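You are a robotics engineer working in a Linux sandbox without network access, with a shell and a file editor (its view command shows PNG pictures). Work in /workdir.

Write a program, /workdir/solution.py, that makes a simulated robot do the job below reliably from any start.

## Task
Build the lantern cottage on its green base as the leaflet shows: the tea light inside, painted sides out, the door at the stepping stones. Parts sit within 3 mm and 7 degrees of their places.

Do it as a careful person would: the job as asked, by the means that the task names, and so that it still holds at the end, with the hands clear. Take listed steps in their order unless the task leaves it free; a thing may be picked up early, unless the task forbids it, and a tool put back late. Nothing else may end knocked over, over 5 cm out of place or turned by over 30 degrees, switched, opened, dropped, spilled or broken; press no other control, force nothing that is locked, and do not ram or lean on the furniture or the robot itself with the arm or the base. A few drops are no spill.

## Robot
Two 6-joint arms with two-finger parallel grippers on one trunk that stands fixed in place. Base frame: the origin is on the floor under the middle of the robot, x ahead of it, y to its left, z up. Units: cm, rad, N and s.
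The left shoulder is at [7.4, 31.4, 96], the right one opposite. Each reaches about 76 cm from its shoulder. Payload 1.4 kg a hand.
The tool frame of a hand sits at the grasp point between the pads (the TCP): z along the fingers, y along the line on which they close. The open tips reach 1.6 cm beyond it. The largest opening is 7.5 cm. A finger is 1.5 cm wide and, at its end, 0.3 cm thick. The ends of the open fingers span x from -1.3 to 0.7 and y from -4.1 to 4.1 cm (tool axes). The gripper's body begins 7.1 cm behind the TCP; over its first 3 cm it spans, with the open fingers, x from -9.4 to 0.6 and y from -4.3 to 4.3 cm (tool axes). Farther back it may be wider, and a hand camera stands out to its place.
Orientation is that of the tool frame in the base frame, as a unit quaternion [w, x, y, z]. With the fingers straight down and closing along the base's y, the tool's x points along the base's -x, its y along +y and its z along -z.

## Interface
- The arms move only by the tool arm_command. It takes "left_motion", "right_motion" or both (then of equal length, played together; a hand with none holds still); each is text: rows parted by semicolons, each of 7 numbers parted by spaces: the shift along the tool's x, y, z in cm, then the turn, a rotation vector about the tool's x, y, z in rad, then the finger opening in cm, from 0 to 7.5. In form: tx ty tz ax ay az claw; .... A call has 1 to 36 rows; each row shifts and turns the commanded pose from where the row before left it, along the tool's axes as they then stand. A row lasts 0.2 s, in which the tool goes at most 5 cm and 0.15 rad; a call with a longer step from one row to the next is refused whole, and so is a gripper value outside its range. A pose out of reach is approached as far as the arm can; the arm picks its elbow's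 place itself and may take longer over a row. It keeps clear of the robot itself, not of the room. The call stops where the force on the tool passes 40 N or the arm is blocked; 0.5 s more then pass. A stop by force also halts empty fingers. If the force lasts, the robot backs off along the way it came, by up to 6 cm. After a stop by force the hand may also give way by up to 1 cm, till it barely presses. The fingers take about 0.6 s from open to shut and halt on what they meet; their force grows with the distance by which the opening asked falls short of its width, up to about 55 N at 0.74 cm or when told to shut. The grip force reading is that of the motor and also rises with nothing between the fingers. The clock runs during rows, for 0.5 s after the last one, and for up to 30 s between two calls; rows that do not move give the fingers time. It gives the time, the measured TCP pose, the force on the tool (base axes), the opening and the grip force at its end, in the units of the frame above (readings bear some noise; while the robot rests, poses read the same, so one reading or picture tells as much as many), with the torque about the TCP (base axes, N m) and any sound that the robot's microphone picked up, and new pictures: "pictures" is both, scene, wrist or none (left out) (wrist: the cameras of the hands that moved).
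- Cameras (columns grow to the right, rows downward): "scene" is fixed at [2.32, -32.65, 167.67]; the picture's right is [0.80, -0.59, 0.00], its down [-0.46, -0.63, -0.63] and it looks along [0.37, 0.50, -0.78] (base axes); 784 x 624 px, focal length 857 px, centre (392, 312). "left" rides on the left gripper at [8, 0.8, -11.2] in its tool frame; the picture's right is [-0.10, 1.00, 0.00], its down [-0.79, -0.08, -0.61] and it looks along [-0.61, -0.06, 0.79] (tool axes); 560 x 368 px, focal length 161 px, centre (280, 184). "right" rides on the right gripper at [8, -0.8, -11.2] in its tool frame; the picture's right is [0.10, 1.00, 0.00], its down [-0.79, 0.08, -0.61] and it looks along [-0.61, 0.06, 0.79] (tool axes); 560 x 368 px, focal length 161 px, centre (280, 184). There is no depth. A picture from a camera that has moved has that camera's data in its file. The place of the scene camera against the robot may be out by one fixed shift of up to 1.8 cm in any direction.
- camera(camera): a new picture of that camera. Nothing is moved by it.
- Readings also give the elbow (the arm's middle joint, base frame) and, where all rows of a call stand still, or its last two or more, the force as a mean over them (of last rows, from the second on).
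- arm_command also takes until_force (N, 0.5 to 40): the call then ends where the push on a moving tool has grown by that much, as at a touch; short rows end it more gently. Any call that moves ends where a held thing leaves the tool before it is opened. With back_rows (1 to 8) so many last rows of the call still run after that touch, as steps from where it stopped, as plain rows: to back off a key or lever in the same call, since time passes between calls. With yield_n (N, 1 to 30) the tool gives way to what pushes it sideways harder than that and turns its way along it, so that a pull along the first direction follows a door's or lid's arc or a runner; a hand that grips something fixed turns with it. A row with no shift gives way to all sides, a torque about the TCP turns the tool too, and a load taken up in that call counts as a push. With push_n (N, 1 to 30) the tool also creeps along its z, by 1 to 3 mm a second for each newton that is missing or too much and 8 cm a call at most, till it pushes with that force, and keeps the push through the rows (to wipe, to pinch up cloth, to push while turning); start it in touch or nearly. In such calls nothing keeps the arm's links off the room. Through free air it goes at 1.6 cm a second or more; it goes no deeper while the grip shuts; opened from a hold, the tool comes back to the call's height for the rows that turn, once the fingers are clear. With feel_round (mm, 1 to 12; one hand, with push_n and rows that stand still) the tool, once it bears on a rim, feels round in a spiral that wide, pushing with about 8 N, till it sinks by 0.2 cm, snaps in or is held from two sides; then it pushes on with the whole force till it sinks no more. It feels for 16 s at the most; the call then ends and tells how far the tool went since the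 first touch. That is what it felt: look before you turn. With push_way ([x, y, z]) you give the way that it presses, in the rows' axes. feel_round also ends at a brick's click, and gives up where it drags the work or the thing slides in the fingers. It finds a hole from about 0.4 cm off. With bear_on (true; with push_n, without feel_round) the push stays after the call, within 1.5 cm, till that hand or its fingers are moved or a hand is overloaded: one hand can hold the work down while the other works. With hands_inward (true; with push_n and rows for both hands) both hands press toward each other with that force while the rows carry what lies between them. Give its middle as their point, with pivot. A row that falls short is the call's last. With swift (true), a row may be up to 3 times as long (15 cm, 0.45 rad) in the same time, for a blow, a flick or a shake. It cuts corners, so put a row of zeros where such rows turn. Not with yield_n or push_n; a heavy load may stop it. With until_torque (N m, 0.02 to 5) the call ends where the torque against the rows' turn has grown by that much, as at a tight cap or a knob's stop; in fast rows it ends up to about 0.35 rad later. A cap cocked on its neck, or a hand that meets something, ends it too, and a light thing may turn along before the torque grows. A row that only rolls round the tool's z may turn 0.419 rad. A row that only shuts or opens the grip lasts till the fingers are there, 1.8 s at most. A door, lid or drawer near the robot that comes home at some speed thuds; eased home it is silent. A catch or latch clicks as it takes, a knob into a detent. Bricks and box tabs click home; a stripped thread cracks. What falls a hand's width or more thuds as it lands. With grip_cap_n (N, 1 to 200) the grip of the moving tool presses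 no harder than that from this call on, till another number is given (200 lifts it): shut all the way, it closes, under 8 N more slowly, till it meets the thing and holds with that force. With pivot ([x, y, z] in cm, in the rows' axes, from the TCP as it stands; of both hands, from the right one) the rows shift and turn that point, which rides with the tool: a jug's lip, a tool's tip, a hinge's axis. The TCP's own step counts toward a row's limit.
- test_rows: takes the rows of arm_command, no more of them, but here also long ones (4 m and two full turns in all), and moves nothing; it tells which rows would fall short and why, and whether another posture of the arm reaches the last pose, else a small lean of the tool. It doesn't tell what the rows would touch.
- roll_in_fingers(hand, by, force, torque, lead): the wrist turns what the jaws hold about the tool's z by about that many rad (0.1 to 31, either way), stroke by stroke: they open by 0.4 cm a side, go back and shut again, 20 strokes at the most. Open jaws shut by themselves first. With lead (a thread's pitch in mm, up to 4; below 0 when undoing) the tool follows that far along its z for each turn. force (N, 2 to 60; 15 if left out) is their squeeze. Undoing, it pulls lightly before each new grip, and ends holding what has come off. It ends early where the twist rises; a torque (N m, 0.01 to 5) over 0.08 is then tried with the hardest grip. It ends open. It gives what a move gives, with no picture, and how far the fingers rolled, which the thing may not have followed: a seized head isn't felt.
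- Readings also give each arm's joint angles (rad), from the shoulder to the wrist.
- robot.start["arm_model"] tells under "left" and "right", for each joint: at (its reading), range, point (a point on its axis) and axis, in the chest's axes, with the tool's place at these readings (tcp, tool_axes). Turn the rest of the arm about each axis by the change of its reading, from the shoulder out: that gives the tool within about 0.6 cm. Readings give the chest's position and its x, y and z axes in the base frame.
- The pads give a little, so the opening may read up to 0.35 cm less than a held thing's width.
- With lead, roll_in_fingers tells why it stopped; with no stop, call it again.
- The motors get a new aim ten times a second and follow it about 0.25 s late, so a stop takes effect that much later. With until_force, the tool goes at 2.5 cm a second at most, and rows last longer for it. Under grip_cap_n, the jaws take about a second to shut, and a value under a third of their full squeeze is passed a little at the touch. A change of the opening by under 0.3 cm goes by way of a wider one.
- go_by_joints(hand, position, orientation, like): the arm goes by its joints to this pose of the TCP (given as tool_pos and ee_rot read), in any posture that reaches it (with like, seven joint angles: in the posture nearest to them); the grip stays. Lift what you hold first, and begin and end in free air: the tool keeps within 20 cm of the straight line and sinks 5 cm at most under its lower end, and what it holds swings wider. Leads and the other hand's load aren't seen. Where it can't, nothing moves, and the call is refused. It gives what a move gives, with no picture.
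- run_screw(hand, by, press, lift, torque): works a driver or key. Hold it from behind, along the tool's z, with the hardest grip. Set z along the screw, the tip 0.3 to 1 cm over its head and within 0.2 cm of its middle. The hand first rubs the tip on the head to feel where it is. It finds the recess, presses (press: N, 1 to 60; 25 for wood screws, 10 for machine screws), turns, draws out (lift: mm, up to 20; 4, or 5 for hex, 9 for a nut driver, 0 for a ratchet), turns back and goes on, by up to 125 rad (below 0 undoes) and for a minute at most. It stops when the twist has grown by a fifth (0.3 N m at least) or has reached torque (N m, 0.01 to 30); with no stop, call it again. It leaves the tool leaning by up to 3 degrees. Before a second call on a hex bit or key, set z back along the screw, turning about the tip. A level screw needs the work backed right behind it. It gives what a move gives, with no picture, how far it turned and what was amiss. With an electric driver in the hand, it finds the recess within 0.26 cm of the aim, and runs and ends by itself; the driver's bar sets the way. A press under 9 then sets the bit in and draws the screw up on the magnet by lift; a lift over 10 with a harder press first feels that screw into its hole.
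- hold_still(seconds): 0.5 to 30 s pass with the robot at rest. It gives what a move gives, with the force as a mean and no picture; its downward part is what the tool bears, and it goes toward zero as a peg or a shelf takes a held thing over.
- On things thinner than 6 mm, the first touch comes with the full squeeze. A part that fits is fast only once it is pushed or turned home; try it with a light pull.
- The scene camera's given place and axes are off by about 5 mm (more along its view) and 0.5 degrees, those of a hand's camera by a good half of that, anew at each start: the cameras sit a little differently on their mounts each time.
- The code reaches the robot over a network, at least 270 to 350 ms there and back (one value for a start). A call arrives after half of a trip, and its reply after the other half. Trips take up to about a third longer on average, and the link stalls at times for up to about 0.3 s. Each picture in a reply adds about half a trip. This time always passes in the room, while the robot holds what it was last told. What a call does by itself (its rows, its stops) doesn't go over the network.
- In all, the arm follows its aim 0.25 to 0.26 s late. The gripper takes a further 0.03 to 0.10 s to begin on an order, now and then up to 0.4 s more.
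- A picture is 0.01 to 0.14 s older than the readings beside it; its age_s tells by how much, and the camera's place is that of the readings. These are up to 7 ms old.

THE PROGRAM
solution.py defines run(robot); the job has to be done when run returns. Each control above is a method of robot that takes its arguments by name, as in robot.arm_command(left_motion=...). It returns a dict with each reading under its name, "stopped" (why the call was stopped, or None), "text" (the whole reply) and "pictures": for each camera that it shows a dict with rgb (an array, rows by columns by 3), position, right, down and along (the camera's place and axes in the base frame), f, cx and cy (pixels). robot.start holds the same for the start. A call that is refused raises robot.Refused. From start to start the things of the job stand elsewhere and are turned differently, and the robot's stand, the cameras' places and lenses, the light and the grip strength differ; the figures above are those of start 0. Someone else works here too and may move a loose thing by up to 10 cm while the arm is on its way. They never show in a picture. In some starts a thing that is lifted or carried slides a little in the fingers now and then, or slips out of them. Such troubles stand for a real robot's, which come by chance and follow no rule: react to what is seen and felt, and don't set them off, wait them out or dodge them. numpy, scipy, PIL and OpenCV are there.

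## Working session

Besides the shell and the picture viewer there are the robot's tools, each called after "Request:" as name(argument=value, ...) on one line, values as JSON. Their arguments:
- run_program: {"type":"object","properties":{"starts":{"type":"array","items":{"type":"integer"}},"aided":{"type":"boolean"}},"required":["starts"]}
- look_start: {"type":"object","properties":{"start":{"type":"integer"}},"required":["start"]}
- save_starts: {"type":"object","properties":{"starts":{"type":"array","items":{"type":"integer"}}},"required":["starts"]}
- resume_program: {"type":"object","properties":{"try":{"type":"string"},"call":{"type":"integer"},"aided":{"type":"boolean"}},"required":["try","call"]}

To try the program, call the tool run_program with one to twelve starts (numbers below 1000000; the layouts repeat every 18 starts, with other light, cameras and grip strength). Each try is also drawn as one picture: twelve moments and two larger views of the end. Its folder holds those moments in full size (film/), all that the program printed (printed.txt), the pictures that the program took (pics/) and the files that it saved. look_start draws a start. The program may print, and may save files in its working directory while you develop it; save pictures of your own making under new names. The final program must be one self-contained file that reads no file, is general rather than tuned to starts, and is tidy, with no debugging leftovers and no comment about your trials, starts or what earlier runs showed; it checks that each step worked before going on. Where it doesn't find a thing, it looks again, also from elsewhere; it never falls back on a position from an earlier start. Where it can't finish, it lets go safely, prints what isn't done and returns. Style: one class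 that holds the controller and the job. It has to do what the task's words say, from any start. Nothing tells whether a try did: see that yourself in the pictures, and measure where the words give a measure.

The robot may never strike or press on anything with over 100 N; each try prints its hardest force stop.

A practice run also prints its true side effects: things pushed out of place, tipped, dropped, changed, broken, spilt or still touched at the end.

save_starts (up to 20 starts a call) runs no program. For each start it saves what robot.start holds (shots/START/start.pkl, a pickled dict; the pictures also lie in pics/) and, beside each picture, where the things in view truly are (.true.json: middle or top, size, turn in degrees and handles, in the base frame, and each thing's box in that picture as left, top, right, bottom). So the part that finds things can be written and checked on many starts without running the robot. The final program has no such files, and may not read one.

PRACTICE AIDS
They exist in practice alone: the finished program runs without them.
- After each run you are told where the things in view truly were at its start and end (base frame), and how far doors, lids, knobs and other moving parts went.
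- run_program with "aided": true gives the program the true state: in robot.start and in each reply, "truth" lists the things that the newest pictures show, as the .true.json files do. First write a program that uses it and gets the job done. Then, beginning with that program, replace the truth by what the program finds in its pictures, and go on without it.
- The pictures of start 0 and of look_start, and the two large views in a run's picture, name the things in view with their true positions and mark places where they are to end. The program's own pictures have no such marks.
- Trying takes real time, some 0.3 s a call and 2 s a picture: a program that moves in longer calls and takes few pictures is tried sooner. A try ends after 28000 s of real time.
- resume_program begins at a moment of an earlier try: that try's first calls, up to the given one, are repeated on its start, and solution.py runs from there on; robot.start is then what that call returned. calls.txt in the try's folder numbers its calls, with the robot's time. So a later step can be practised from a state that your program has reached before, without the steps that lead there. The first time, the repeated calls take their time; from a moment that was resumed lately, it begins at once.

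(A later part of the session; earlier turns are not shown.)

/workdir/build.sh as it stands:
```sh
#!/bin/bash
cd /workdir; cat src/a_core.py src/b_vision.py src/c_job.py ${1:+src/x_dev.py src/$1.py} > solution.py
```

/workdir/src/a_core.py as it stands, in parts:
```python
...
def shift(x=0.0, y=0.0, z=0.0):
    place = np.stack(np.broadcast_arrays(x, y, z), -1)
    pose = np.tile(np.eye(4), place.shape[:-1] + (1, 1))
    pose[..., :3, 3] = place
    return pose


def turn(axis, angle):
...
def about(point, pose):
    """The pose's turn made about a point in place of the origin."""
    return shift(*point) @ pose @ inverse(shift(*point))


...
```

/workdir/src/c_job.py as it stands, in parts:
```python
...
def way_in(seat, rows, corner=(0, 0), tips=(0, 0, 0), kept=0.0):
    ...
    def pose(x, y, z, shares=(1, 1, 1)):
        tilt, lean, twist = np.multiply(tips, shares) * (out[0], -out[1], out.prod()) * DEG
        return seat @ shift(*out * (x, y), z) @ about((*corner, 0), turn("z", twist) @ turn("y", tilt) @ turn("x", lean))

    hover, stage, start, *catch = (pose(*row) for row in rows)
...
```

```bash
cd /workdir && python - <<'E'
p='src/c_job.py'
s=open(p).read()
old='''        return seat @ shift(*out * (x, y), z) @ about((*corner, 0), turn("z", twist) @ turn("y", tilt) @ turn("x", lean))
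'''
new='''        tipped = turn("z", twist) @ turn("y", tilt) @ turn("x", lean)
        return seat @ shift(*out * (x, y), z) @ about((*corner, 0), tipped)
'''
assert old in s
open(p,'w').write(s.replace(old,new))
E
./build.sh e5 && awk 'length>120' src/a_core.py src/b_vision.py src/c_job.py; cat src/x_dev.py src/e5.py; cat tmp/endcheck.py
```

```text
# ================================================================ development harness
import pickle, time, os, traceback, copy, sys
np.set_printoptions(precision=2, suppress=True, linewidth=220)
UNITS = np.array([1, 1, 1, 1 / DEG, 1 / DEG, 1 / DEG])


def true_things(tr):
    W = {}
    for t in tr:
        n = t['name'].replace('cottage ', '').replace('electric ', '').replace('slotted ', '')
        if n not in MODELS: continue
        T = shift(*t['centre'][:2], t['foot_top_z'][0]) @ turn('z', t['yaw'] * DEG)
        if n == 'base': T = T @ shift(-1.99, 1.19)
        W.setdefault(n, []).append(T)
    return W


class Tap:
    def __init__(s, robot):
        s.r = robot; s.start = robot.start; s.Refused = robot.Refused; s.log = [('start', {}, robot.start)]; s.truth = robot.start.get('truth')
    def __getattr__(s, name):
        def call(**kw):
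            r = getattr(s.r, name)(**kw); s.log.append((name, kw, r))
            if r.get('truth'): s.truth = r['truth']
            if r.get('stopped'): print('   STOPPED', r['stopped'])
            for line in r['text'].split('\n'):
                if 'sound' in line or 'heard' in line or 'thud' in line or 'reach' in line or 'leant' in line: print('   TEXT', line)
            return r
        return call


def draw(view, k=2):
    a = cv2.resize(view.image.astype(np.uint8), None, fx=k, fy=k, interpolation=cv2.INTER_CUBIC)
    m = edge_marks(view, [b.name for b in view.bodies[2:]], 2.5)
    if m is None: return a[:, :, ::-1]
    edge_errors(view, match_edges(view, m, 2.5), {}, .6)
    for u, h in zip(m.pixel, m.hit / m.weight):
        cv2.circle(a, tuple(np.round(((u + .5) * k - .5) * 16).astype(int).tolist()), 12, (0, 255, 255) if h > .5 else (255, 0, 0), -1, cv2.LINE_AA, 4)
    return a[:, :, ::-1]


def six(v): return '[' + ' '.join('%.2f' % x for x in v * UNITS) + ']'


def truth_of(tr, item):
    key = item.name.split()[-1] if 'wall' in item.name or 'stand' in item.name else item.name
    c = [t for t in tr or [] if key in t['name'] and 'foot_top_z' in t]
    return min(c, key=lambda t: size(np.array(t['centre']) - where(item)[:3, 3])) if c else None


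def mid(item):
    P = carry(where(item), item.shape.points); return (P.min(0) + P.max(0)) / 2


class Dev(CottageBuilder):
    n = 0; current = None; save = True; stats = {}; snaps = []; repeats = 1
    def examine(s, views, wanted=None, crowded=False):
        memo = {id(x): x for x in [*MODELS.values(), *KINDS.values(), *WALL_KINDS, s.reply] + [v.image for v in views]}
        if len(views) == 1:
            v = views[0]; st = {k: getattr(s, k) for k in ('things', 'tools', 'cameras', 'grips', 'errors', 'table', 'mounts', 'opening', 'margin', 'future')}
            s.snaps.append((s.n + 1, len(s.robot.log) - 1, copy.deepcopy((st, altered(v, image=None), wanted, crowded), memo)))
        t = time.process_time(); seen = super().examine(views, wanted, crowded)
        for v in views:
            s.n += 1
            if s.save: cv2.imwrite('look%03d.jpg' % s.n, draw(v))
        h = v.tool.name; ld = s.load(h); extra = ''
        if ld:
            extra = ' grip ' + six(between(np.eye(4), ld.parent.pose))
            T, B = truth_of(s.robot.truth, ld), truth_of(s.robot.truth, s.things['base'])
            if T and B:
                e = mid(ld) - T['centre'] - (carry(where(s.things['base']), np.array([[1.99, -1.19, 0]]))[0] - (*B['centre'][:2], 74))
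                P = carry(where(ld), ld.shape.points)[:, 2]
                extra += ' err [%.2f %.2f %.2f %.2f]' % (*e @ v.tool.pose[:3, :3], np.ptp(P) - np.ptp(T['foot_top_z']))
            if s.current and s.current[0] is ld:
                w = s.current[1].way; R = inverse((where(w.carrier) if w.carrier else np.eye(4)) @ w.seat) @ where(ld); c = (carry(R, w.corner) - w.corner)[0]
                c[:2] *= np.where(w.sides, w.sides, 1)
                extra += ' rel ' + six(np.r_[c, between(np.eye(4), R)[3:]])
        if h in s.aims: extra += ' lag ' + six(offset(v.tool.reading, s.aims[h]))
        print('  look', s.n, 'c%d' % (len(s.robot.log) - 1), 't%d' % s.reply['time_s'], 'surp', six(offset(v.tool.prior, v.tool.pose)) + extra,
              ', '.join('%s %d %.2f' % (k, x.length, x.share) for k, x in seen.items() if x.length > 10 and (x.share < .65 or (ld and k == ld.name) or len(views) > 1)),
              'LOST' * any(i.lost for i in s.things.values()), *[i.name for i in s.things.values() if i.lost], '%.1fs' % (time.process_time() - t))
        return seen
    def check_grip(s, part, views):
        g = part.parent; old = g.prior; fresh = g.cov[0, 0] > IN_FINGERS[0, 0] * 2; super().check_grip(part, views); d = between(old, g.prior)
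        if size(d) > 1e-6: print('   fresh' if fresh else '   SLID', six(d))
        if size(d) > 1e-6 and not fresh: s.stat(part, '~')
    def stat(s, part, what): s.stats.setdefault(''.join(w[0] for w in part.name.split()).upper(), []).append(what)
    def find(s, item, views, *a, **k):
        old = where(item); best = super().find(item, views, *a, **k)
        print('   find', item.name, a, k, 'none' if not best else 'merit %d at %s moved %s' % (best.merit, where(item)[:3, 3], six(offset(old, where(item)))))
        return best
    def follow(s, item, views):
        was = item.placed; ok = super().follow(item, views)
        if was != item.placed: print('   PLACED', item.name, item.placed, 'lost' * item.lost, six(between(item.kind.ways[0].seat, item.pose))); s.stat(item, '+' if item.placed else 'UNSEATED')
        return ok
    def plan(s, part):
        t = time.process_time(); p = super().plan(part)
        print(' plan', part.name, p.hand, '%.1f' % p.cost, 'way', p.way.index, 'give', between(np.eye(4), p.give)[3:] / DEG, 'grasp', p.grasp[:3, 3], p.grasp[:3, 2], '%.1fs' % (time.process_time() - t))
        return p
    def tr(s, part):
        t = truth_of(s.robot.truth, part)
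        if t: print('   TRUTH', (t['centre'], t.get('yaw'), t.get('tilt'), t.get('foot_top_z')))
    def pick(s, part, plan):
        print('PICK', part.name, plan.hand, 'c%d' % (len(s.robot.log) - 1)); s.current = None
        super().pick(part, plan); print('   width', s.reply[plan.hand + '_gripper_width'])
    def place(s, part, plan):
        print('PLACE', part.name, plan.hand, 'way', plan.way.index, 'c%d' % (len(s.robot.log) - 1)); s.current = part, plan
        super().place(part, plan)
        print('RESULT', part.name, 'held' if s.load(plan.hand) else ('seated' if part.placed else 'table' if not plan.way.carrier else 'NOT SEATED')); s.tr(part)
        if not plan.way.carrier: s.stat(part, 'T')
    def lead_in(s, hand, part, way):
        s.n0 = s.n; ok = super().lead_in(hand, part, way); print('   caught', ok, 'looks', s.n - s.n0)
        if not ok: s.stat(part, 'x')
        return ok
    def seat_of(s, part):
        ok = super().seat_of(part)
        if sys._getframe(1).f_code.co_name != 'settle': return ok
        print('   sunk', bool(ok)); s.tr(part); s.stat(part, 'ok' if ok else 'high'); part.oks = getattr(part, 'oks', 0) + bool(ok)
        if ok: part.failures = 0
        return ok if part.oks >= s.repeats else None
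    def aim(s, hand, *a, **k):
        ok = super().aim(hand, *a, **k)
        if not ok: print('   AIM FAILED'); s.stats.setdefault('!', []).append('aim')
        return ok
    def check_peg(s, roof, views):
        old = roof.pose; super().check_peg(roof, views)
        if old is not roof.pose: print('   FLIPPED'); s.stat(roof, 'FLIP')
    def back_off(s):
        s.stats.setdefault('!', []).append(LAST[0][9:]); super().back_off()


def dev_run(robot):
    global LOG
    LOG = open('dev.txt', 'w'); tap = Tap(robot); t = time.time(); b = Dev(tap)
    try:
        b.build()
    except Exception:
        print(traceback.format_exc()); say(traceback.format_exc()[-300:])
    finally:
        say(LAST[0], ' | '.join(k + ' ' + ' '.join(v) for k, v in b.stats.items())[:500], 'wall %d cpu %d' % (time.time() - t, time.process_time()))
        pickle.dump(tap.log, open('log.pkl', 'wb')); pickle.dump((b.snaps, MODELS), open('snaps.pkl', 'wb'))


LOG = None; LAST = ['']; say = print
def print(*a):
    LAST[0] = ' '.join(map(str, a))
    if LOG: say(*a, file=LOG, flush=True)
    else: say(*a)

run = dev_run
import pickle,sys,glob,numpy as np
IDEAL={'door':[(0,-4.39,80.455,0)],'window':[(0,4.39,80.455,180)],'wall':[(3.8,0,78.21,90),(-3.8,0,78.21,-90)],'light':[(0,0,77.0,None)],'roof':[(0,0,84.25,0)],'chimney':[(0,3.59,89.0,'q')]}
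for f in sorted(sum((glob.glob(f'runs/{a}*/log.pkl') for a in sys.argv[1:]),[])):
    log=pickle.load(open(f,'rb')); last={}; base=b0=None
    for nm,kw,r in log:
        tr=r.get('truth') or []
        base=next((t for t in tr if 'base' in t['name']),base); b0=b0 or base
        if base is None: continue
        a=np.radians(base['yaw']); R=np.array([[np.cos(a),-np.sin(a)],[np.sin(a),np.cos(a)]]); o=np.array(base['centre'][:2])+R@(-1.99,1.19)
        for t in tr:
            k=next((k for k in IDEAL if k in t['name'] and 'foot_top_z' in t),None)
            if not k: continue
            p=(np.array(t['centre'][:2])-o)@R; I=min(IDEAL[k],key=lambda I:np.hypot(*(p-I[:2])))
            e=np.r_[p-I[:2],t['centre'][2]-I[2]]
            if k=='wall' and np.linalg.norm(e)>3: continue
            y=0 if I[3] is None else (t['yaw']-base['yaw']+45)%90-45 if I[3]=='q' else (t['yaw']-base['yaw']-I[3]+180)%360-180
            last[k[:4]+('%+d'%np.sign(I[0]) if k=='wall' else '')]=(np.linalg.norm(e),max(abs(y),t.get('tilt',0)))
    print(f[5:-8],len(last),'base moved %.1f'%np.hypot(*np.subtract(base['centre'],b0['centre'])[:2]),'max %.2f %d'%tuple(np.max(list(last.values()),0)),*['%s %.2f %d'%(k,*v) for k,v in last.items() if v[0]>.2 or v[1]>3])
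```

Request:
run_program(starts=[26,32,36,37,38,39,40,41,42,44,45,46], aided=true)

```text
start 26: the program ran to its end; ended at 482 s after 212 calls; force stops 0; side effects: none; picture: runs/017_start26/film.png
truly, at the start (base frame, cm): cottage base middle [47.6, 10.0, 76.1], turned -171.0 degrees; door gable middle [59.8, 31.6, 80.0], turned -88.0 degrees; cottage wall middle [52.8, 31.3, 77.7], turned -88.0 degrees; window gable middle [53.0, -8.3, 80.0], turned -96.0 degrees; cottage wall middle [46.1, -7.6, 77.7], turned -96.0 degrees; cottage roof middle [42.3, 36.6, 78.5], turned 14.0 degrees; chimney middle [60.6, 5.5, 75.4], turned 121.0 degrees; electric tea light middle [36.3, -7.0, 75.8], turned 100.0 degrees; slotted stand middle [49.5, -8.0, 74.8], turned -96.0 degrees; slotted stand middle [56.3, 31.4, 74.8], turned -88.0 degrees
truly, at the end (base frame, cm): cottage base middle [47.6, 10.0, 76.1], turned -171.0 degrees; door gable middle [49.2, 13.4, 80.5], turned -171.0 degrees; window gable middle [50.5, 4.7, 80.5], turned 9.0 degrees; cottage wall middle [46.0, 8.4, 78.2], turned -81.0 degrees; cottage roof middle [49.9, 8.9, 84.3], turned -171.0 degrees; chimney middle [50.5, 5.4, 89.1], turned 9.0 degrees; slotted stand middle [55.1, 31.4, 74.8], turned -87.0 degrees; slotted stand middle [49.1, -7.7, 74.8], turned -96.0 degrees
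The cottage is built. C T ok | TL ok | WG ok UNSEATED + | ! the window gable is not where it was. the door gable slid down as it was lifted. | SW ok | FW ok | DG ok | R ok wall 1051 cpu 108

start 32: the program ran to its end; ended at 506 s after 245 calls; force stops 0; side effects: none; picture: runs/017_start32/film.png
truly, at the start (base frame, cm): cottage base middle [48.6, 9.4, 76.1], turned 176.0 degrees; door gable middle [53.5, 28.4, 80.0], turned -113.0 degrees; cottage wall middle [47.1, 31.1, 77.7], turned -113.0 degrees; window gable middle [55.9, -10.6, 80.0], turned -110.0 degrees; cottage wall middle [49.3, -8.3, 77.7], turned -110.0 degrees; cottage roof middle [59.0, 48.4, 78.5], turned -69.0 degrees; chimney middle [35.5, -8.8, 75.4], turned 39.0 degrees; electric tea light middle [43.9, -24.6, 75.8], turned 18.0 degrees; door lever middle [13.9, 62.2, 102.1], turned to -0.0 degrees (shut 0.0, open 40.0); slotted stand middle [52.6, -9.4, 74.8], turned -110.0 degrees; slotted stand middle [50.3, 29.8, 74.8], turned -113.0 degrees; door middle [-15.0, 62.2, 99.9], turned to 0.0 degrees (shut 0.0, open 100.0)
truly, at the end (base frame, cm): cottage base middle [48.6, 9.4, 76.1], turned 176.0 degrees; door gable middle [50.9, 12.5, 80.5], turned 176.0 degrees; window gable middle [50.3, 3.6, 80.5], turned -4.0 degrees; cottage wall middle [46.8, 8.3, 78.2], turned -94.0 degrees; cottage roof middle [50.6, 8.1, 84.3], turned 176.0 degrees; chimney middle [50.4, 4.6, 89.1], turned 86.0 degrees; slotted stand middle [50.1, 29.8, 74.8], turned -113.0 degrees; slotted stand middle [52.3, -9.4, 74.8], turned -111.0 degrees
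truly, parts that move: door lever turns from 0 (shut) to 40 (open) degrees: -0 at the start, -0 to -0 on the way, -0 at the end; door turns from 0 (shut) to 100 (open) degrees: 0 at the start, 0 to 0 on the way, 0 at the end
The cottage is built. TL high high ok | WG T x ok | SW ok | FW ok | DG ok | R ok | C ok wall 1126 cpu 112

start 36: the program ran to its end; ended at 491 s after 210 calls; force stops 0; side effects: none; picture: runs/017_start36/film.png
truly, at the start (base frame, cm): cottage base middle [44.3, 15.6, 76.1], turned 101.0 degrees; door gable middle [56.1, 36.3, 80.0], turned -80.0 degrees; cottage wall middle [49.2, 35.1, 77.7], turned -80.0 degrees; window gable middle [54.5, -2.1, 80.0], turned -87.0 degrees; cottage wall middle [47.5, -2.4, 77.7], turned -87.0 degrees; cottage roof middle [43.2, 53.2, 78.5], turned -67.0 degrees; chimney middle [62.2, -0.5, 75.4], turned 0.0 degrees; electric tea light middle [38.0, -7.1, 75.8], turned 29.0 degrees; door lever middle [13.9, 72.2, 102.1], turned to -0.0 degrees (shut 0.0, open 40.0); slotted stand middle [52.6, 35.7, 74.8], turned -80.0 degrees; door middle [-15.0, 72.2, 99.9], turned to 0.0 degrees (shut 0.0, open 100.0)
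truly, at the end (base frame, cm): cottage base middle [44.3, 15.6, 76.1], turned 101.0 degrees; door gable middle [47.9, 14.3, 80.5], turned 101.0 degrees; cottage wall middle [42.8, 17.1, 78.2], turned -169.0 degrees; window gable middle [39.2, 12.6, 80.5], turned -79.0 degrees; cottage wall middle [44.2, 9.6, 78.2], turned 11.0 degrees; cottage roof middle [43.5, 13.4, 84.3], turned 101.0 degrees; chimney middle [69.6, 1.0, 75.4], turned -33.0 degrees; slotted stand middle [52.4, 35.7, 74.8], turned -80.0 degrees; door lever middle [13.9, 72.2, 102.1], turned to -0.0 degrees (shut 0.0, open 40.0)
truly, parts that move: door lever turns from 0 (shut) to 40 (open) degrees: -0 at the start, -0 to -0 on the way, -0 at the end; door turns from 0 (shut) to 100 (open) degrees: 0 at the start, 0 to 0 on the way, 0 at the end
Not in place: chimney. TL high ok | WG ok | SW ok | FW ok | DG ok | R T ok | ! the chimney is not where it was. the chimney is out of reach. the chimney is out of reach. the chimney is out of reach. the chimney is out of reach. the chimney is out of reach. the chimney is out of reach. the chimney is out of reach. the chimney is out of reach. the chimney is out of reach. the chimney is out of reach. the chimney is out of reach. the chimney is out of reach. the chimney is out of reach. the chimney is out of reach. wall 1034 cpu 123

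start 37: the program ran to its end; ended at 612 s after 316 calls; force stops 0; side effects: none; picture: runs/017_start37/film.png
truly, at the start (base frame, cm): cottage base middle [54.1, 2.1, 76.1], turned -102.0 degrees; door gable middle [55.2, 22.0, 80.0], turned -111.0 degrees; cottage wall middle [48.7, 24.5, 77.7], turned -111.0 degrees; window gable middle [61.8, -19.2, 80.0], turned -97.0 degrees; cottage wall middle [54.8, -18.3, 77.7], turned -97.0 degrees; cottage roof middle [50.2, 44.4, 78.5], turned -68.0 degrees; chimney middle [40.2, -0.8, 75.4], turned -42.0 degrees; electric tea light middle [44.0, -17.3, 75.8], turned -74.0 degrees; slotted stand middle [52.0, 23.3, 74.8], turned -111.0 degrees; slotted stand middle [58.3, -18.7, 74.8], turned -97.0 degrees
truly, at the end (base frame, cm): cottage base middle [54.1, 2.1, 76.1], turned -102.0 degrees; door gable middle [51.5, 4.7, 80.5], turned -102.0 degrees; window gable middle [60.1, 2.8, 80.5], turned 78.0 degrees; cottage wall middle [55.0, 0.1, 78.2], turned -12.0 degrees; cottage roof middle [55.9, 3.8, 84.3], turned -102.0 degrees; chimney middle [59.4, 3.0, 89.0], turned 79.0 degrees; door lever middle [13.9, 57.2, 102.1], turned to -0.0 degrees (shut 0.0, open 40.0); slotted stand middle [51.8, 23.3, 74.8], turned -111.0 degrees; slotted stand middle [57.9, -18.7, 74.8], turned -98.0 degrees
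truly, parts that move: door lever turns from 0 (shut) to 40 (open) degrees: -0 at the start, -0 to -0 on the way, -0 at the end
The cottage is built. TL ok | WG T high ok | SW ok | FW T ok | DG ok | ! the roof is not where it was. the roof is not where it was. | R ok UNSEATED + | C x x T x ok wall 1324 cpu 129

start 38: the program ran to its end; ended at 390 s after 174 calls; force stops 0; side effects: none; picture: runs/017_start38/film.png
truly, at the start (base frame, cm): cottage base middle [44.1, 12.8, 76.1], turned 178.0 degrees; door gable middle [55.6, 32.7, 80.0], turned -99.0 degrees; cottage wall middle [48.7, 33.7, 77.7], turned -99.0 degrees; window gable middle [56.6, -3.3, 80.0], turned -90.0 degrees; cottage wall middle [49.6, -3.2, 77.7], turned -90.0 degrees; cottage roof middle [36.6, 51.1, 78.5], turned -146.0 degrees; chimney middle [50.5, -17.9, 75.4], turned -142.0 degrees; electric tea light middle [40.0, -1.7, 75.8], turned 161.0 degrees; slotted stand middle [53.1, -3.3, 74.8], turned -90.0 degrees; slotted stand middle [52.1, 33.2, 74.8], turned -99.0 degrees
truly, at the end (base frame, cm): cottage base middle [44.1, 12.8, 76.1], turned 178.0 degrees; door gable middle [46.3, 15.9, 80.5], turned 178.0 degrees; window gable middle [46.0, 7.1, 80.5], turned -2.0 degrees; cottage wall middle [42.3, 11.6, 78.2], turned -92.0 degrees; cottage roof middle [46.1, 11.7, 84.3], turned 178.0 degrees; chimney middle [46.0, 8.1, 89.0], turned 176.0 degrees; slotted stand middle [52.1, 33.2, 74.8], turned -99.0 degrees
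The cottage is built. TL ok | WG ok | FW ok | SW ok | DG ok | R ok | C ok wall 879 cpu 86

start 39: the program ran to its end; ended at 583 s after 283 calls; force stops 0; side effects: none; picture: runs/017_start39/film.png
truly, at the start (base frame, cm): cottage base middle [51.9, -2.6, 76.1], turned -167.0 degrees; door gable middle [50.8, 18.2, 80.0], turned -88.0 degrees; cottage wall middle [43.8, 18.0, 77.7], turned -88.0 degrees; window gable middle [60.1, -22.8, 80.0], turned -95.0 degrees; cottage wall middle [53.1, -22.2, 77.7], turned -95.0 degrees; cottage roof middle [44.8, 33.0, 78.5], turned 178.0 degrees; chimney middle [37.9, -12.0, 75.4], turned 53.0 degrees; electric tea light middle [38.9, -24.9, 75.8], turned 150.0 degrees; slotted stand middle [47.3, 18.1, 74.8], turned -88.0 degrees; slotted stand middle [56.6, -22.5, 74.8], turned -95.0 degrees
truly, at the end (base frame, cm): cottage base middle [51.9, -2.6, 76.1], turned -167.0 degrees; door gable middle [53.0, 1.0, 80.5], turned -167.0 degrees; cottage wall middle [50.5, -4.3, 78.2], turned -77.0 degrees; window gable middle [55.2, -7.6, 80.5], turned 13.0 degrees; cottage roof middle [54.1, -3.3, 84.3], turned -166.0 degrees; chimney middle [54.9, -6.7, 89.1], turned 105.0 degrees; slotted stand middle [47.2, 18.1, 74.8], turned -88.0 degrees; slotted stand middle [56.2, -22.5, 74.8], turned -95.0 degrees; door middle [-15.0, 52.2, 99.9], turned to 0.0 degrees (shut 0.0, open 100.0)
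truly, parts that move: door turns from 0 (shut) to 100 (open) degrees: 0 at the start, 0 to 0 on the way, 0 at the end; door lever turns from 0 (shut) to 40 (open) degrees: -0 at the start, -0 to -0 on the way, -0 at the end
The cottage is built. TL high ok | WG T high ok | SW ok | FW T ok | DG ok | R T high ok | C ok wall 1221 cpu 130

start 40: the program ran to its end; ended at 631 s after 290 calls; force stops 0; side effects: none; picture: runs/017_start40/film.png
truly, at the start (base frame, cm): cottage base middle [53.7, 8.5, 76.1], turned -86.0 degrees; door gable middle [56.7, 25.1, 80.0], turned -90.0 degrees; cottage wall middle [49.7, 25.0, 77.7], turned -90.0 degrees; window gable middle [54.0, -14.9, 80.0], turned -127.0 degrees; cottage wall middle [48.4, -10.7, 77.7], turned -127.0 degrees; cottage roof middle [62.0, 41.9, 78.5], turned -174.0 degrees; chimney middle [62.5, -23.9, 75.4], turned 97.0 degrees; electric tea light middle [52.3, -30.8, 75.8], turned 31.0 degrees; door lever middle [13.9, 62.2, 102.1], turned to -0.0 degrees (shut 0.0, open 40.0); slotted stand middle [53.2, 25.0, 74.8], turned -90.0 degrees; door middle [-15.0, 62.2, 99.9], turned to 0.0 degrees (shut 0.0, open 100.0)
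truly, at the end (base frame, cm): cottage base middle [53.7, 8.5, 76.1], turned -86.0 degrees; door gable middle [50.4, 10.3, 80.5], turned -86.0 degrees; cottage wall middle [55.1, 6.8, 78.2], turned 5.0 degrees; window gable middle [59.2, 10.9, 80.5], turned 94.0 degrees; cottage roof middle [54.8, 10.6, 84.3], turned -86.0 degrees; chimney middle [58.5, 10.9, 89.1], turned 3.0 degrees; door lever middle [13.9, 62.2, 102.1], turned to -0.0 degrees (shut 0.0, open 40.0); slotted stand middle [53.0, 25.0, 74.8], turned -90.0 degrees; slotted stand middle [50.9, -12.7, 74.8], turned -128.0 degrees
truly, parts that move: door lever turns from 0 (shut) to 40 (open) degrees: -0 at the start, -0 to -0 on the way, -0 at the end; door turns from 0 (shut) to 100 (open) degrees: 0 at the start, 0 to 0 on the way, 0 at the end
The cottage is built. C T high T ok | TL T ok | WG T ~ ok | SW ok | FW ~ ok | DG ~ ok | R ok UNSEATED + | ! the roof is not where it was. the chimney is not where it was. wall 1298 cpu 146

start 41: the program ran to its end; ended at 493 s after 223 calls; force stops 0; side effects: none; picture: runs/017_start41/film.png
truly, at the start (base frame, cm): cottage base middle [47.2, 13.5, 76.1], turned 91.0 degrees; door gable middle [52.0, 35.6, 80.0], turned -69.0 degrees; cottage wall middle [45.5, 33.1, 77.7], turned -69.0 degrees; window gable middle [59.5, -5.5, 80.0], turned -109.0 degrees; cottage wall middle [52.9, -3.2, 77.7], turned -109.0 degrees; cottage roof middle [46.0, 54.8, 78.5], turned -96.0 degrees; chimney middle [40.7, -21.4, 75.4], turned -129.0 degrees; electric tea light middle [44.2, -7.7, 75.8], turned 155.0 degrees; slotted stand middle [48.7, 34.3, 74.8], turned -69.0 degrees; slotted stand middle [56.2, -4.3, 74.8],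 turned -109.0 degrees; leaflet middle [69.7, 27.5, 87.3], turned -91.0 degrees
truly, at the end (base frame, cm): cottage base middle [47.2, 13.5, 76.1], turned 91.0 degrees; door gable middle [50.4, 11.5, 80.5], turned 90.0 degrees; cottage wall middle [45.9, 7.7, 78.2], turned 0.0 degrees; window gable middle [41.6, 11.5, 80.5], turned -90.0 degrees; cottage roof middle [46.1, 11.5, 84.3], turned 90.0 degrees; chimney middle [42.6, 11.4, 89.0], turned -89.0 degrees; slotted stand middle [48.7, 34.3, 74.8], turned -69.0 degrees
truly, parts that move: door lever turns from 0 (shut) to 40 (open) degrees: -0 at the start, -0 to -0 on the way, -0 at the end
The cottage is built. TL ok | ! the window gable slid down as it was lifted. | WG ~ ok | SW ok | FW ok | DG ok | R T high ~ ok | C ok wall 1072 cpu 109

start 42: the program ran to its end; ended at 464 s after 218 calls; force stops 0; side effects: none; picture: runs/017_start42/film.png
truly, at the start (base frame, cm): cottage base middle [55.7, 7.6, 76.1], turned -8.0 degrees; door gable middle [57.3, 26.4, 80.0], turned -86.0 degrees; cottage wall middle [50.3, 26.0, 77.7], turned -86.0 degrees; window gable middle [59.1, -10.9, 80.0], turned -87.0 degrees; cottage wall middle [52.1, -11.2, 77.7], turned -87.0 degrees; cottage roof middle [45.9, 45.7, 78.5], turned -146.0 degrees; chimney middle [54.6, -21.8, 75.4], turned -105.0 degrees; electric tea light middle [38.7, -8.5, 75.8], turned 24.0 degrees; slotted stand middle [55.6, -11.1, 74.8], turned -87.0 degrees; slotted stand middle [53.8, 26.2, 74.8], turned -86.0 degrees
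truly, at the end (base frame, cm): cottage base middle [55.7, 7.6, 76.1], turned -9.0 degrees; door gable middle [53.2, 4.8, 80.5], turned -9.0 degrees; window gable middle [54.6, 13.4, 80.5], turned 171.0 degrees; cottage wall middle [50.1, 9.7, 78.2], turned -99.0 degrees; cottage roof middle [53.9, 9.0, 84.3], turned -9.0 degrees; chimney middle [54.5, 12.5, 89.1], turned -11.0 degrees; slotted stand middle [54.1, 26.2, 74.8], turned -85.0 degrees
truly, parts that move: door lever turns from 0 (shut) to 40 (open) degrees: -0 at the start, -0 to -0 on the way, -0 at the end
The cottage is built. C T ok | TL ok | WG ~ high ok | FW ok | SW ok | DG ok | R ok wall 1039 cpu 106

start 44: the program ran to its end; ended at 482 s after 217 calls; force stops 0; side effects: none; picture: runs/017_start44/film.png
truly, at the start (base frame, cm): cottage base middle [47.6, 10.0, 76.1], turned -171.0 degrees; door gable middle [59.8, 31.6, 80.0], turned -88.0 degrees; cottage wall middle [52.8, 31.3, 77.7], turned -88.0 degrees; window gable middle [53.0, -8.3, 80.0], turned -96.0 degrees; cottage wall middle [46.1, -7.6, 77.7], turned -96.0 degrees; cottage roof middle [42.3, 36.6, 78.5], turned 14.0 degrees; chimney middle [60.6, 5.5, 75.4], turned 121.0 degrees; electric tea light middle [36.3, -7.0, 75.8], turned 100.0 degrees; slotted stand middle [49.5, -8.0, 74.8], turned -96.0 degrees; slotted stand middle [56.3, 31.4, 74.8], turned -88.0 degrees
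truly, at the end (base frame, cm): cottage base middle [47.6, 10.0, 76.1], turned -171.0 degrees; door gable middle [49.2, 13.4, 80.5], turned -171.0 degrees; window gable middle [50.5, 4.7, 80.5], turned 9.0 degrees; cottage wall middle [46.0, 8.4, 78.2], turned -81.0 degrees; cottage roof middle [49.9, 9.0, 84.3], turned -171.0 degrees; chimney middle [50.4, 5.3, 89.0], turned -172.0 degrees; slotted stand middle [56.2, 31.4, 74.8], turned -88.0 degrees; slotted stand middle [49.1, -7.8, 74.8], turned -96.0 degrees
The cottage is built. C T high ok | TL ok | WG ok | SW ok | FW ok | DG ok | R ok wall 1051 cpu 105

start 45: the program ran to its end; ended at 469 s after 214 calls; force stops 0; side effects: none; picture: runs/017_start45/film.png
truly, at the start (base frame, cm): cottage base middle [53.0, 2.0, 76.1], turned -87.0 degrees; door gable middle [62.2, 26.3, 80.0], turned -71.0 degrees; cottage wall middle [55.6, 24.0, 77.7], turned -71.0 degrees; window gable middle [55.8, -17.0, 80.0], turned -79.0 degrees; cottage wall middle [48.9, -18.3, 77.7], turned -79.0 degrees; cottage roof middle [43.0, 28.6, 78.5], turned 164.0 degrees; chimney middle [36.5, -7.5, 75.4], turned 118.0 degrees; electric tea light middle [64.2, -29.7, 75.8], turned -64.0 degrees; door lever middle [13.9, 57.2, 102.1], turned to -0.0 degrees (shut 0.0, open 40.0); door middle [-15.0, 57.2, 99.9], turned to 0.0 degrees (shut 0.0, open 100.0); slotted stand middle [58.9, 25.2, 74.8], turned -71.0 degrees
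truly, at the end (base frame, cm): cottage base middle [53.1, 2.0, 76.1], turned -87.0 degrees; door gable middle [49.8, 3.8, 80.5], turned -87.0 degrees; cottage wall middle [54.4, 0.3, 78.2], turned 3.0 degrees; window gable middle [58.6, 4.2, 80.5], turned 93.0 degrees; cottage roof middle [54.3, 4.0, 84.3], turned -88.0 degrees; chimney middle [57.9, 4.2, 89.1], turned -178.0 degrees; slotted stand middle [52.7, -17.6, 74.8], turned -80.0 degrees; slotted stand middle [58.5, 25.1, 74.8], turned -70.0 degrees
truly, parts that move: door lever turns from 0 (shut) to 40 (open) degrees: -0 at the start, -0 to -0 on the way, -0 at the end; door turns from 0 (shut) to 100 (open) degrees: 0 at the start, 0 to 0 on the way, 0 at the end
The cottage is built. TL ok | WG T high ok | SW ok | FW ok | DG ok | R ok | C ok wall 1065 cpu 108

start 46: the program ran to its end; ended at 484 s after 222 calls; force stops 0; side effects: none; picture: runs/017_start46/film.png
truly, at the start (base frame, cm): cottage base middle [45.4, 2.5, 76.1], turned 100.0 degrees; door gable middle [55.3, 21.4, 80.0], turned -83.0 degrees; cottage wall middle [48.3, 20.6, 77.7], turned -83.0 degrees; window gable middle [53.7, -20.4, 80.0], turned -84.0 degrees; cottage wall middle [46.7, -21.1, 77.7], turned -84.0 degrees; cottage roof middle [41.9, 37.8, 78.5], turned -62.0 degrees; chimney middle [57.5, -10.0, 75.4], turned 174.0 degrees; electric tea light middle [37.2, -19.4, 75.8], turned 150.0 degrees; slotted stand middle [51.8, 21.0, 74.8], turned -83.0 degrees; slotted stand middle [50.2, -20.7, 74.8], turned -84.0 degrees
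truly, at the end (base frame, cm): cottage base middle [45.4, 2.4, 76.1], turned 100.0 degrees; door gable middle [49.0, 1.0, 80.5], turned 100.0 degrees; window gable middle [40.1, -0.4, 80.5], turned -80.0 degrees; cottage wall middle [45.1, -3.5, 78.2], turned 10.0 degrees; cottage roof middle [44.6, 0.3, 84.3], turned 100.0 degrees; chimney middle [41.1, -0.3, 89.0], turned -171.0 degrees; slotted stand middle [50.1, -20.7, 74.8], turned -83.0 degrees; slotted stand middle [51.7, 21.0, 74.8], turned -83.0 degrees
truly, parts that move: door lever turns from 0 (shut) to 40 (open) degrees: -0 at the start, -0 to -0 on the way, -0 at the end
The cottage is built. TL ok | WG ok | FW ok | SW ok | DG T ok | R T ok | C ok wall 1030 cpu 101
```

```bash
cd /workdir && python tmp/endcheck.py 017; grep -n -i "chimney" runs/017_start36/dev.txt | cut -c1-220 | head -40; cat tmp/v.py; cat tmp/p3.py; cat tmp/moves.py
```

```text
017_start26 7 base moved 0.0 max 0.28 0 roof 0.28 0 chim 0.28 0
017_start32 7 base moved 0.0 max 0.21 0 chim 0.21 0
017_start36 7 base moved 0.0 max 34.63 44 chim 34.63 44
017_start37 7 base moved 0.0 max 0.23 1 roof 0.23 0 chim 0.22 1
017_start38 7 base moved 0.0 max 0.22 2 ligh 0.22 0
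017_start39 7 base moved 0.0 max 0.16 2
017_start40 7 base moved 0.0 max 0.21 1 chim 0.21 1
017_start41 7 base moved 0.0 max 0.21 1 wall-1 0.21 1
017_start42 7 base moved 0.0 max 0.17 2
017_start44 7 base moved 0.0 max 0.30 1 roof 0.21 0 chim 0.30 1
017_start45 7 base moved 0.1 max 0.17 1
017_start46 7 base moved 0.1 max 0.20 1 wind 0.20 0
10:   find chimney () {} none
11:  look 3 c10 t23 surp [-0.21 0.09 -0.15 -6.29 -0.22 4.31] lag [-0.14 -0.14 -0.01 0.01 0.19 -0.03] base 1063 0.90, leaflet 143 0.86, window gable's stand 320 0.83, window gable 107 0.91, first wall 161 0.82, door gable
12:   find chimney () {} none
13:  look 4 c13 t50 surp [-0.30 0.13 -0.21 0.26 -0.54 0.30] lag [-0.12 0.15 0.15 0.21 0.04 -0.24]  LOST chimney 1.4s
14:   find chimney () {} none
15:  look 5 c16 t61 surp [0.28 -0.03 -0.37 -0.81 -0.17 -0.06] lag [-0.04 0.02 0.02 -0.02 0.31 0.29]  LOST chimney 1.4s
16:   find chimney () {} none
17:  look 6 c19 t70 surp [0.02 0.02 -0.00 0.02 -0.05 -0.06] lag [-0.35 0.05 0.06 -0.07 0.28 -0.01]  LOST chimney 1.2s
18:   find chimney () {} none
19:  look 7 c22 t77 surp [-0.07 -0.03 -0.04 -0.03 -0.18 -0.01] lag [-0.03 -0.02 0.05 0.04 0.15 0.14]  LOST chimney 1.3s
20:   find chimney () {} merit 4 at [62.32 -0.48 74.  ] moved [62.32 -0.48 -0.00 0.26 -0.00 115.46]
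33:  look 14 c38 t110 surp [-0.04 -0.20 0.07 -0.42 -0.61 0.28] grip [-0.13 -0.01 -0.17 -0.02 0.31 -0.00] err [0.09 -0.10 0.48 -0.66] rel [-1.02 0.17 4.01 0.33 9.24 0.20] lag [-0.13 -0.09 0.09 0.15 -0.14 -0.19] window gab
183: plan chimney right 3.5 way 1 give [ 0.  0. 10.] grasp [0.  0.  2.4] [-0.   -0.64 -0.77] 0.4s
184:PICK chimney right c206
185:   find chimney (13,) {} merit 5 at [69.9   1.   73.92] moved [7.52 1.46 -0.08 -0.14 -0.01 -32.41]
187:Setback: the chimney is not where it was.
188: plan chimney left 145.3 way 0 give [0. 0. 0.] grasp [0.  0.  2.4] [-0.   -0.87 -0.5 ] 1.8s
189:Setback: the chimney is out of reach.
190: plan chimney left 145.9 way 0 give [0. 0. 0.] grasp [0.  0.  2.4] [-0.   -0.87 -0.5 ] 1.9s
191:Setback: the chimney is out of reach.
192: plan chimney left 145.5 way 0 give [0. 0. 0.] grasp [0.  0.  2.4] [-0.   -0.87 -0.5 ] 1.9s
193:Setback: the chimney is out of reach.
194: plan chimney left 145.0 way 0 give [0. 0. 0.] grasp [0.  0.  2.4] [-0.   -0.87 -0.5 ] 1.7s
195:Setback: the chimney is out of reach.
196: plan chimney left 146.0 way 0 give [0. 0. 0.] grasp [0.  0.  2.4] [-0.   -0.87 -0.5 ] 1.8s
197:Setback: the chimney is out of reach.
198: plan chimney left 145.1 way 0 give [0. 0. 0.] grasp [0.  0.  2.4] [-0.   -0.87 -0.5 ] 1.9s
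199:Setback: the chimney is out of reach.
200: plan chimney left 145.1 way 0 give [0. 0. 0.] grasp [0.  0.  2.4] [-0.   -0.87 -0.5 ] 1.9s
201:Setback: the chimney is out of reach.
202: plan chimney left 144.8 way 0 give [0. 0. 0.] grasp [0.  0.  2.4] [-0.   -0.87 -0.5 ] 1.7s
203:Setback: the chimney is out of reach.
204: plan chimney left 144.9 way 0 give [0. 0. 0.] grasp [0.  0.  2.4] [-0.   -0.87 -0.5 ] 1.9s
205:Setback: the chimney is out of reach.
206: plan chimney left 146.0 way 0 give [0. 0. 0.] grasp [0.  0.  2.4] [-0.   -0.87 -0.5 ] 1.8s
207:Setback: the chimney is out of reach.
208: plan chimney left 145.4 way 0 give [0. 0. 0.] grasp [0.  0.  2.4] [-0.   -0.87 -0.5 ] 1.9s
209:Setback: the chimney is out of reach.
210: plan chimney left 146.3 way 0 give [0. 0. 0.] grasp [0.  0.  2.4] [-0.   -0.87 -0.5 ] 2.1s
211:Setback: the chimney is out of reach.
# compact view of dev.txt: v.py RUN FROM TO [fields]   fields: s(urp) g(rip) r(el) l(ag) v(isible) t(ruth) p(lan)
import sys,re
run,a,b=sys.argv[1],int(sys.argv[2]),int(sys.argv[3]); F=sys.argv[4] if len(sys.argv)>4 else 'rt'
n=0
def sh(m,k=1): return '['+' '.join(('%.2f'%float(x)).replace('0.','.',1) if i<3 and abs(float(x))<1 else '%.1f'%float(x) for i,x in enumerate(m.split()))+']'
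for l in open(f'/workdir/runs/{run}/dev.txt'):
    l=l.rstrip()
    m=re.match(r'  look (\d+) c(\d+) t(\d+) (.*)',l)
    if m: n=int(m[1])
    if not a<=n<=b: continue
    l=l.replace("window gable","WG").replace("door gable","DG").replace("first wall","W1").replace("second wall","W2").replace("tea light","TL")
    if m:
        rest=re.match(r'  look (\d+) c(\d+) t(\d+) (.*)',l)[4]; o=f' {n} c{m[2]}'
        for k in ('surp','grip','err','rel','lag'):
            mm=re.search(k+r' \[([^\]]*)\]',rest)
            if mm:
                rest=rest.replace(mm[0],'')
                if k[0] in F: o+=' '+k[0]+sh(mm[1])
        rest=re.sub(r' *[\d.]+s$','',rest).strip()
        if 'v' in F: o+=' '+rest.replace(' 0.',' .')
        elif 'LOST' in rest: o+=' '+rest[rest.index('LOST'):]
        if 'L' not in F and len(o)>12: print(o)
    elif 'TRUTH' in l:
        if 't' in F: print('  T',re.sub(r'[\[\],]','',l[9:]).replace('.0 ',' '))
    elif l.startswith(' plan'):
        if 'p' in F: print(l)
    else: print(l[:170])
# offline: plans and routes for all layouts from truth, with a kinematic fake robot
import sys
for f in ('a_core','b_vision','c_job','x_dev'): exec(compile(open(f'/workdir/src/{f}.py').read(),f'/workdir/src/{f}.py','exec'))
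sys.path.insert(0,'/workdir/dev'); import util
TABLES={}
def world(s):
    tr=util.truth(s)+util.truth(s+18)+util.truth(s+36); return {k:v[0] for k,v in true_things([t for t in tr if 'yaw' in t and 'foot_top_z' in t]).items()}
JOINT_FRICTION*=0
class Sim(CottageBuilder):
    rows=0
    def play(s,hand,commands):
        commands=np.array(commands); s.rows+=len(commands)
        sl=solve(hand,commands)[1].min()
        if sl<.3: print('      slack %.1f'%sl,sys._getframe(1).f_code.co_name,sys._getframe(2).f_code.co_name)
        s.command[hand]=commands[-1]; s.reply=dict(s.reply); w=s.opening[hand]
        s.reply[hand+'_gripper_width']=w if w else s.want
        s.note(hand,commands[-1])
    def look(s,hand,wanted=None,crowded=False): pass
    def standoff(s,hand,pose,opening):
        p=super().standoff(hand,pose,opening); r=s.room(hand,paced([p,pose],.5,.1),opening)
        if r[0]<1.8 or r.min()<.5: print('   SO %.1f %.1f'%(r[0],r.min()))
        return p
    def lead_in(s,hand,part,way):
        s.press(hand,s.tool_poses(part,way,np.r_[way.catch,way.righting])); return True
    def pick(s,part,plan): s.want=part.kind.width; print('  ',part.name,plan.hand,'%.1f'%plan.cost,'way',plan.way.index); super().pick(part,plan)
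    def survey(s):
        W=s.W
        for n,it in s.things.items():
            it.lost=False; it.known=True
            if it.parent: continue
            if 'stand' in n: T=W[n[:-8]]@shift(0,-3.5,-.7)
            else: T=W[n]
            expect(it,T,ON_TABLE)
        s.table=s.tab
        for h in SIDE: s.command[h]=PARK[h]; s.note(h,PARK[h])
TAB={0:(31,-28,92,69),1:(31,-41,90,53),2:(26,-33,86,63),3:(31,-48,91,48),4:(31,-38,90,57),5:(26,-27,86,65),6:(31,-38,91,59),7:(25,-42,82,54),8:(26,-32,86,64),9:(31,-43,92,54),10:(26,-43,86,53),11:(21,-28,80,66),12:(26,-33,86,63),13:(26,-33,86,63),14:(31,-36,92,61),15:(27,-48,85,46),16:(26,-37,87,59),17:(26,-37,87,59)}
if __name__=='__main__':
  for k in map(int,sys.argv[1:]):
    class R: start=pickle.load(open(f'/workdir/shots/{k}/start.pkl','rb'))
    b=Sim(R); b.W=world(k); x0,y0,x1,y1=TAB[k]; b.tab=np.array([(x0,y0),(x1,y0),(x1,y1),(x0,y1)],float)
    if 'leaflet' not in b.W: b.W['leaflet']=shift(76,b.W['base'][1,3],74)@turn('z',-np.pi/2)
    b.__class__=Sim; print('layout',k); t=time.time(); b.build(); print('  left','','rows',b.rows,'%ds'%(time.time()-t))
import pickle,glob,numpy as np,sys
for f in sorted(sum((glob.glob(f'runs/{a}*/log.pkl') for a in sys.argv[1:]),[])):
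    log=pickle.load(open(f,'rb')); last={}; touched=set(); out=[]; hand=None; pos=[]
    for i,(nm,kw,r) in enumerate(log):
        if nm=='arm_command':
            hand='left' if 'left_motion' in kw else 'right'; p=np.array(r[hand+'_tool_pos']); pos.append((i,p))
            for k,(j,c) in last.items():
                if np.linalg.norm(c-p)<7 and float(kw[hand+'_motion'].split()[-1])==0: touched.add(k)
            if float(kw[hand+'_motion'].split()[-1])>0 and nm=='arm_command' and len(kw[hand+'_motion'].split(';'))==1: rel=i
        for t in r.get('truth') or []:
            if 'foot_top_z' not in t or 'wall' in t['name']: continue
            c=np.array(t['centre']); k=t['name']+(str(c[1]>5) if 'stand' in t['name'] else '')
            if k in last and np.linalg.norm((c-last[k][1])[:2])>1.5 and abs(c[2]-last[k][1][2])<.15 and c[2]<80.2:
                j,c0=last[k]; gr=[q for q in range(j,i) if log[q][0]=='arm_command' and float(next(v for a,v in log[q][1].items() if 'motion' in a).split()[-1])==0]
                if not any(np.linalg.norm(np.array(log[q][2][("left" if "left_motion" in log[q][1] else "right")+"_tool_pos"])-c0)<7 for q in gr): out.append('%s c%d-%d by %.1f hand %.0f>%.0f z%.0f'%(t['name'].split()[-1],j,i,np.linalg.norm(c-c0),np.linalg.norm((pos[-1][1]-c0)[:2]),np.linalg.norm((pos[-1][1]-c)[:2]),pos[-1][1][2]))
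            last[k]=(i,c)
    if out: print(f[6:-8].replace('start',''),' | '.join(out[:3]))
```

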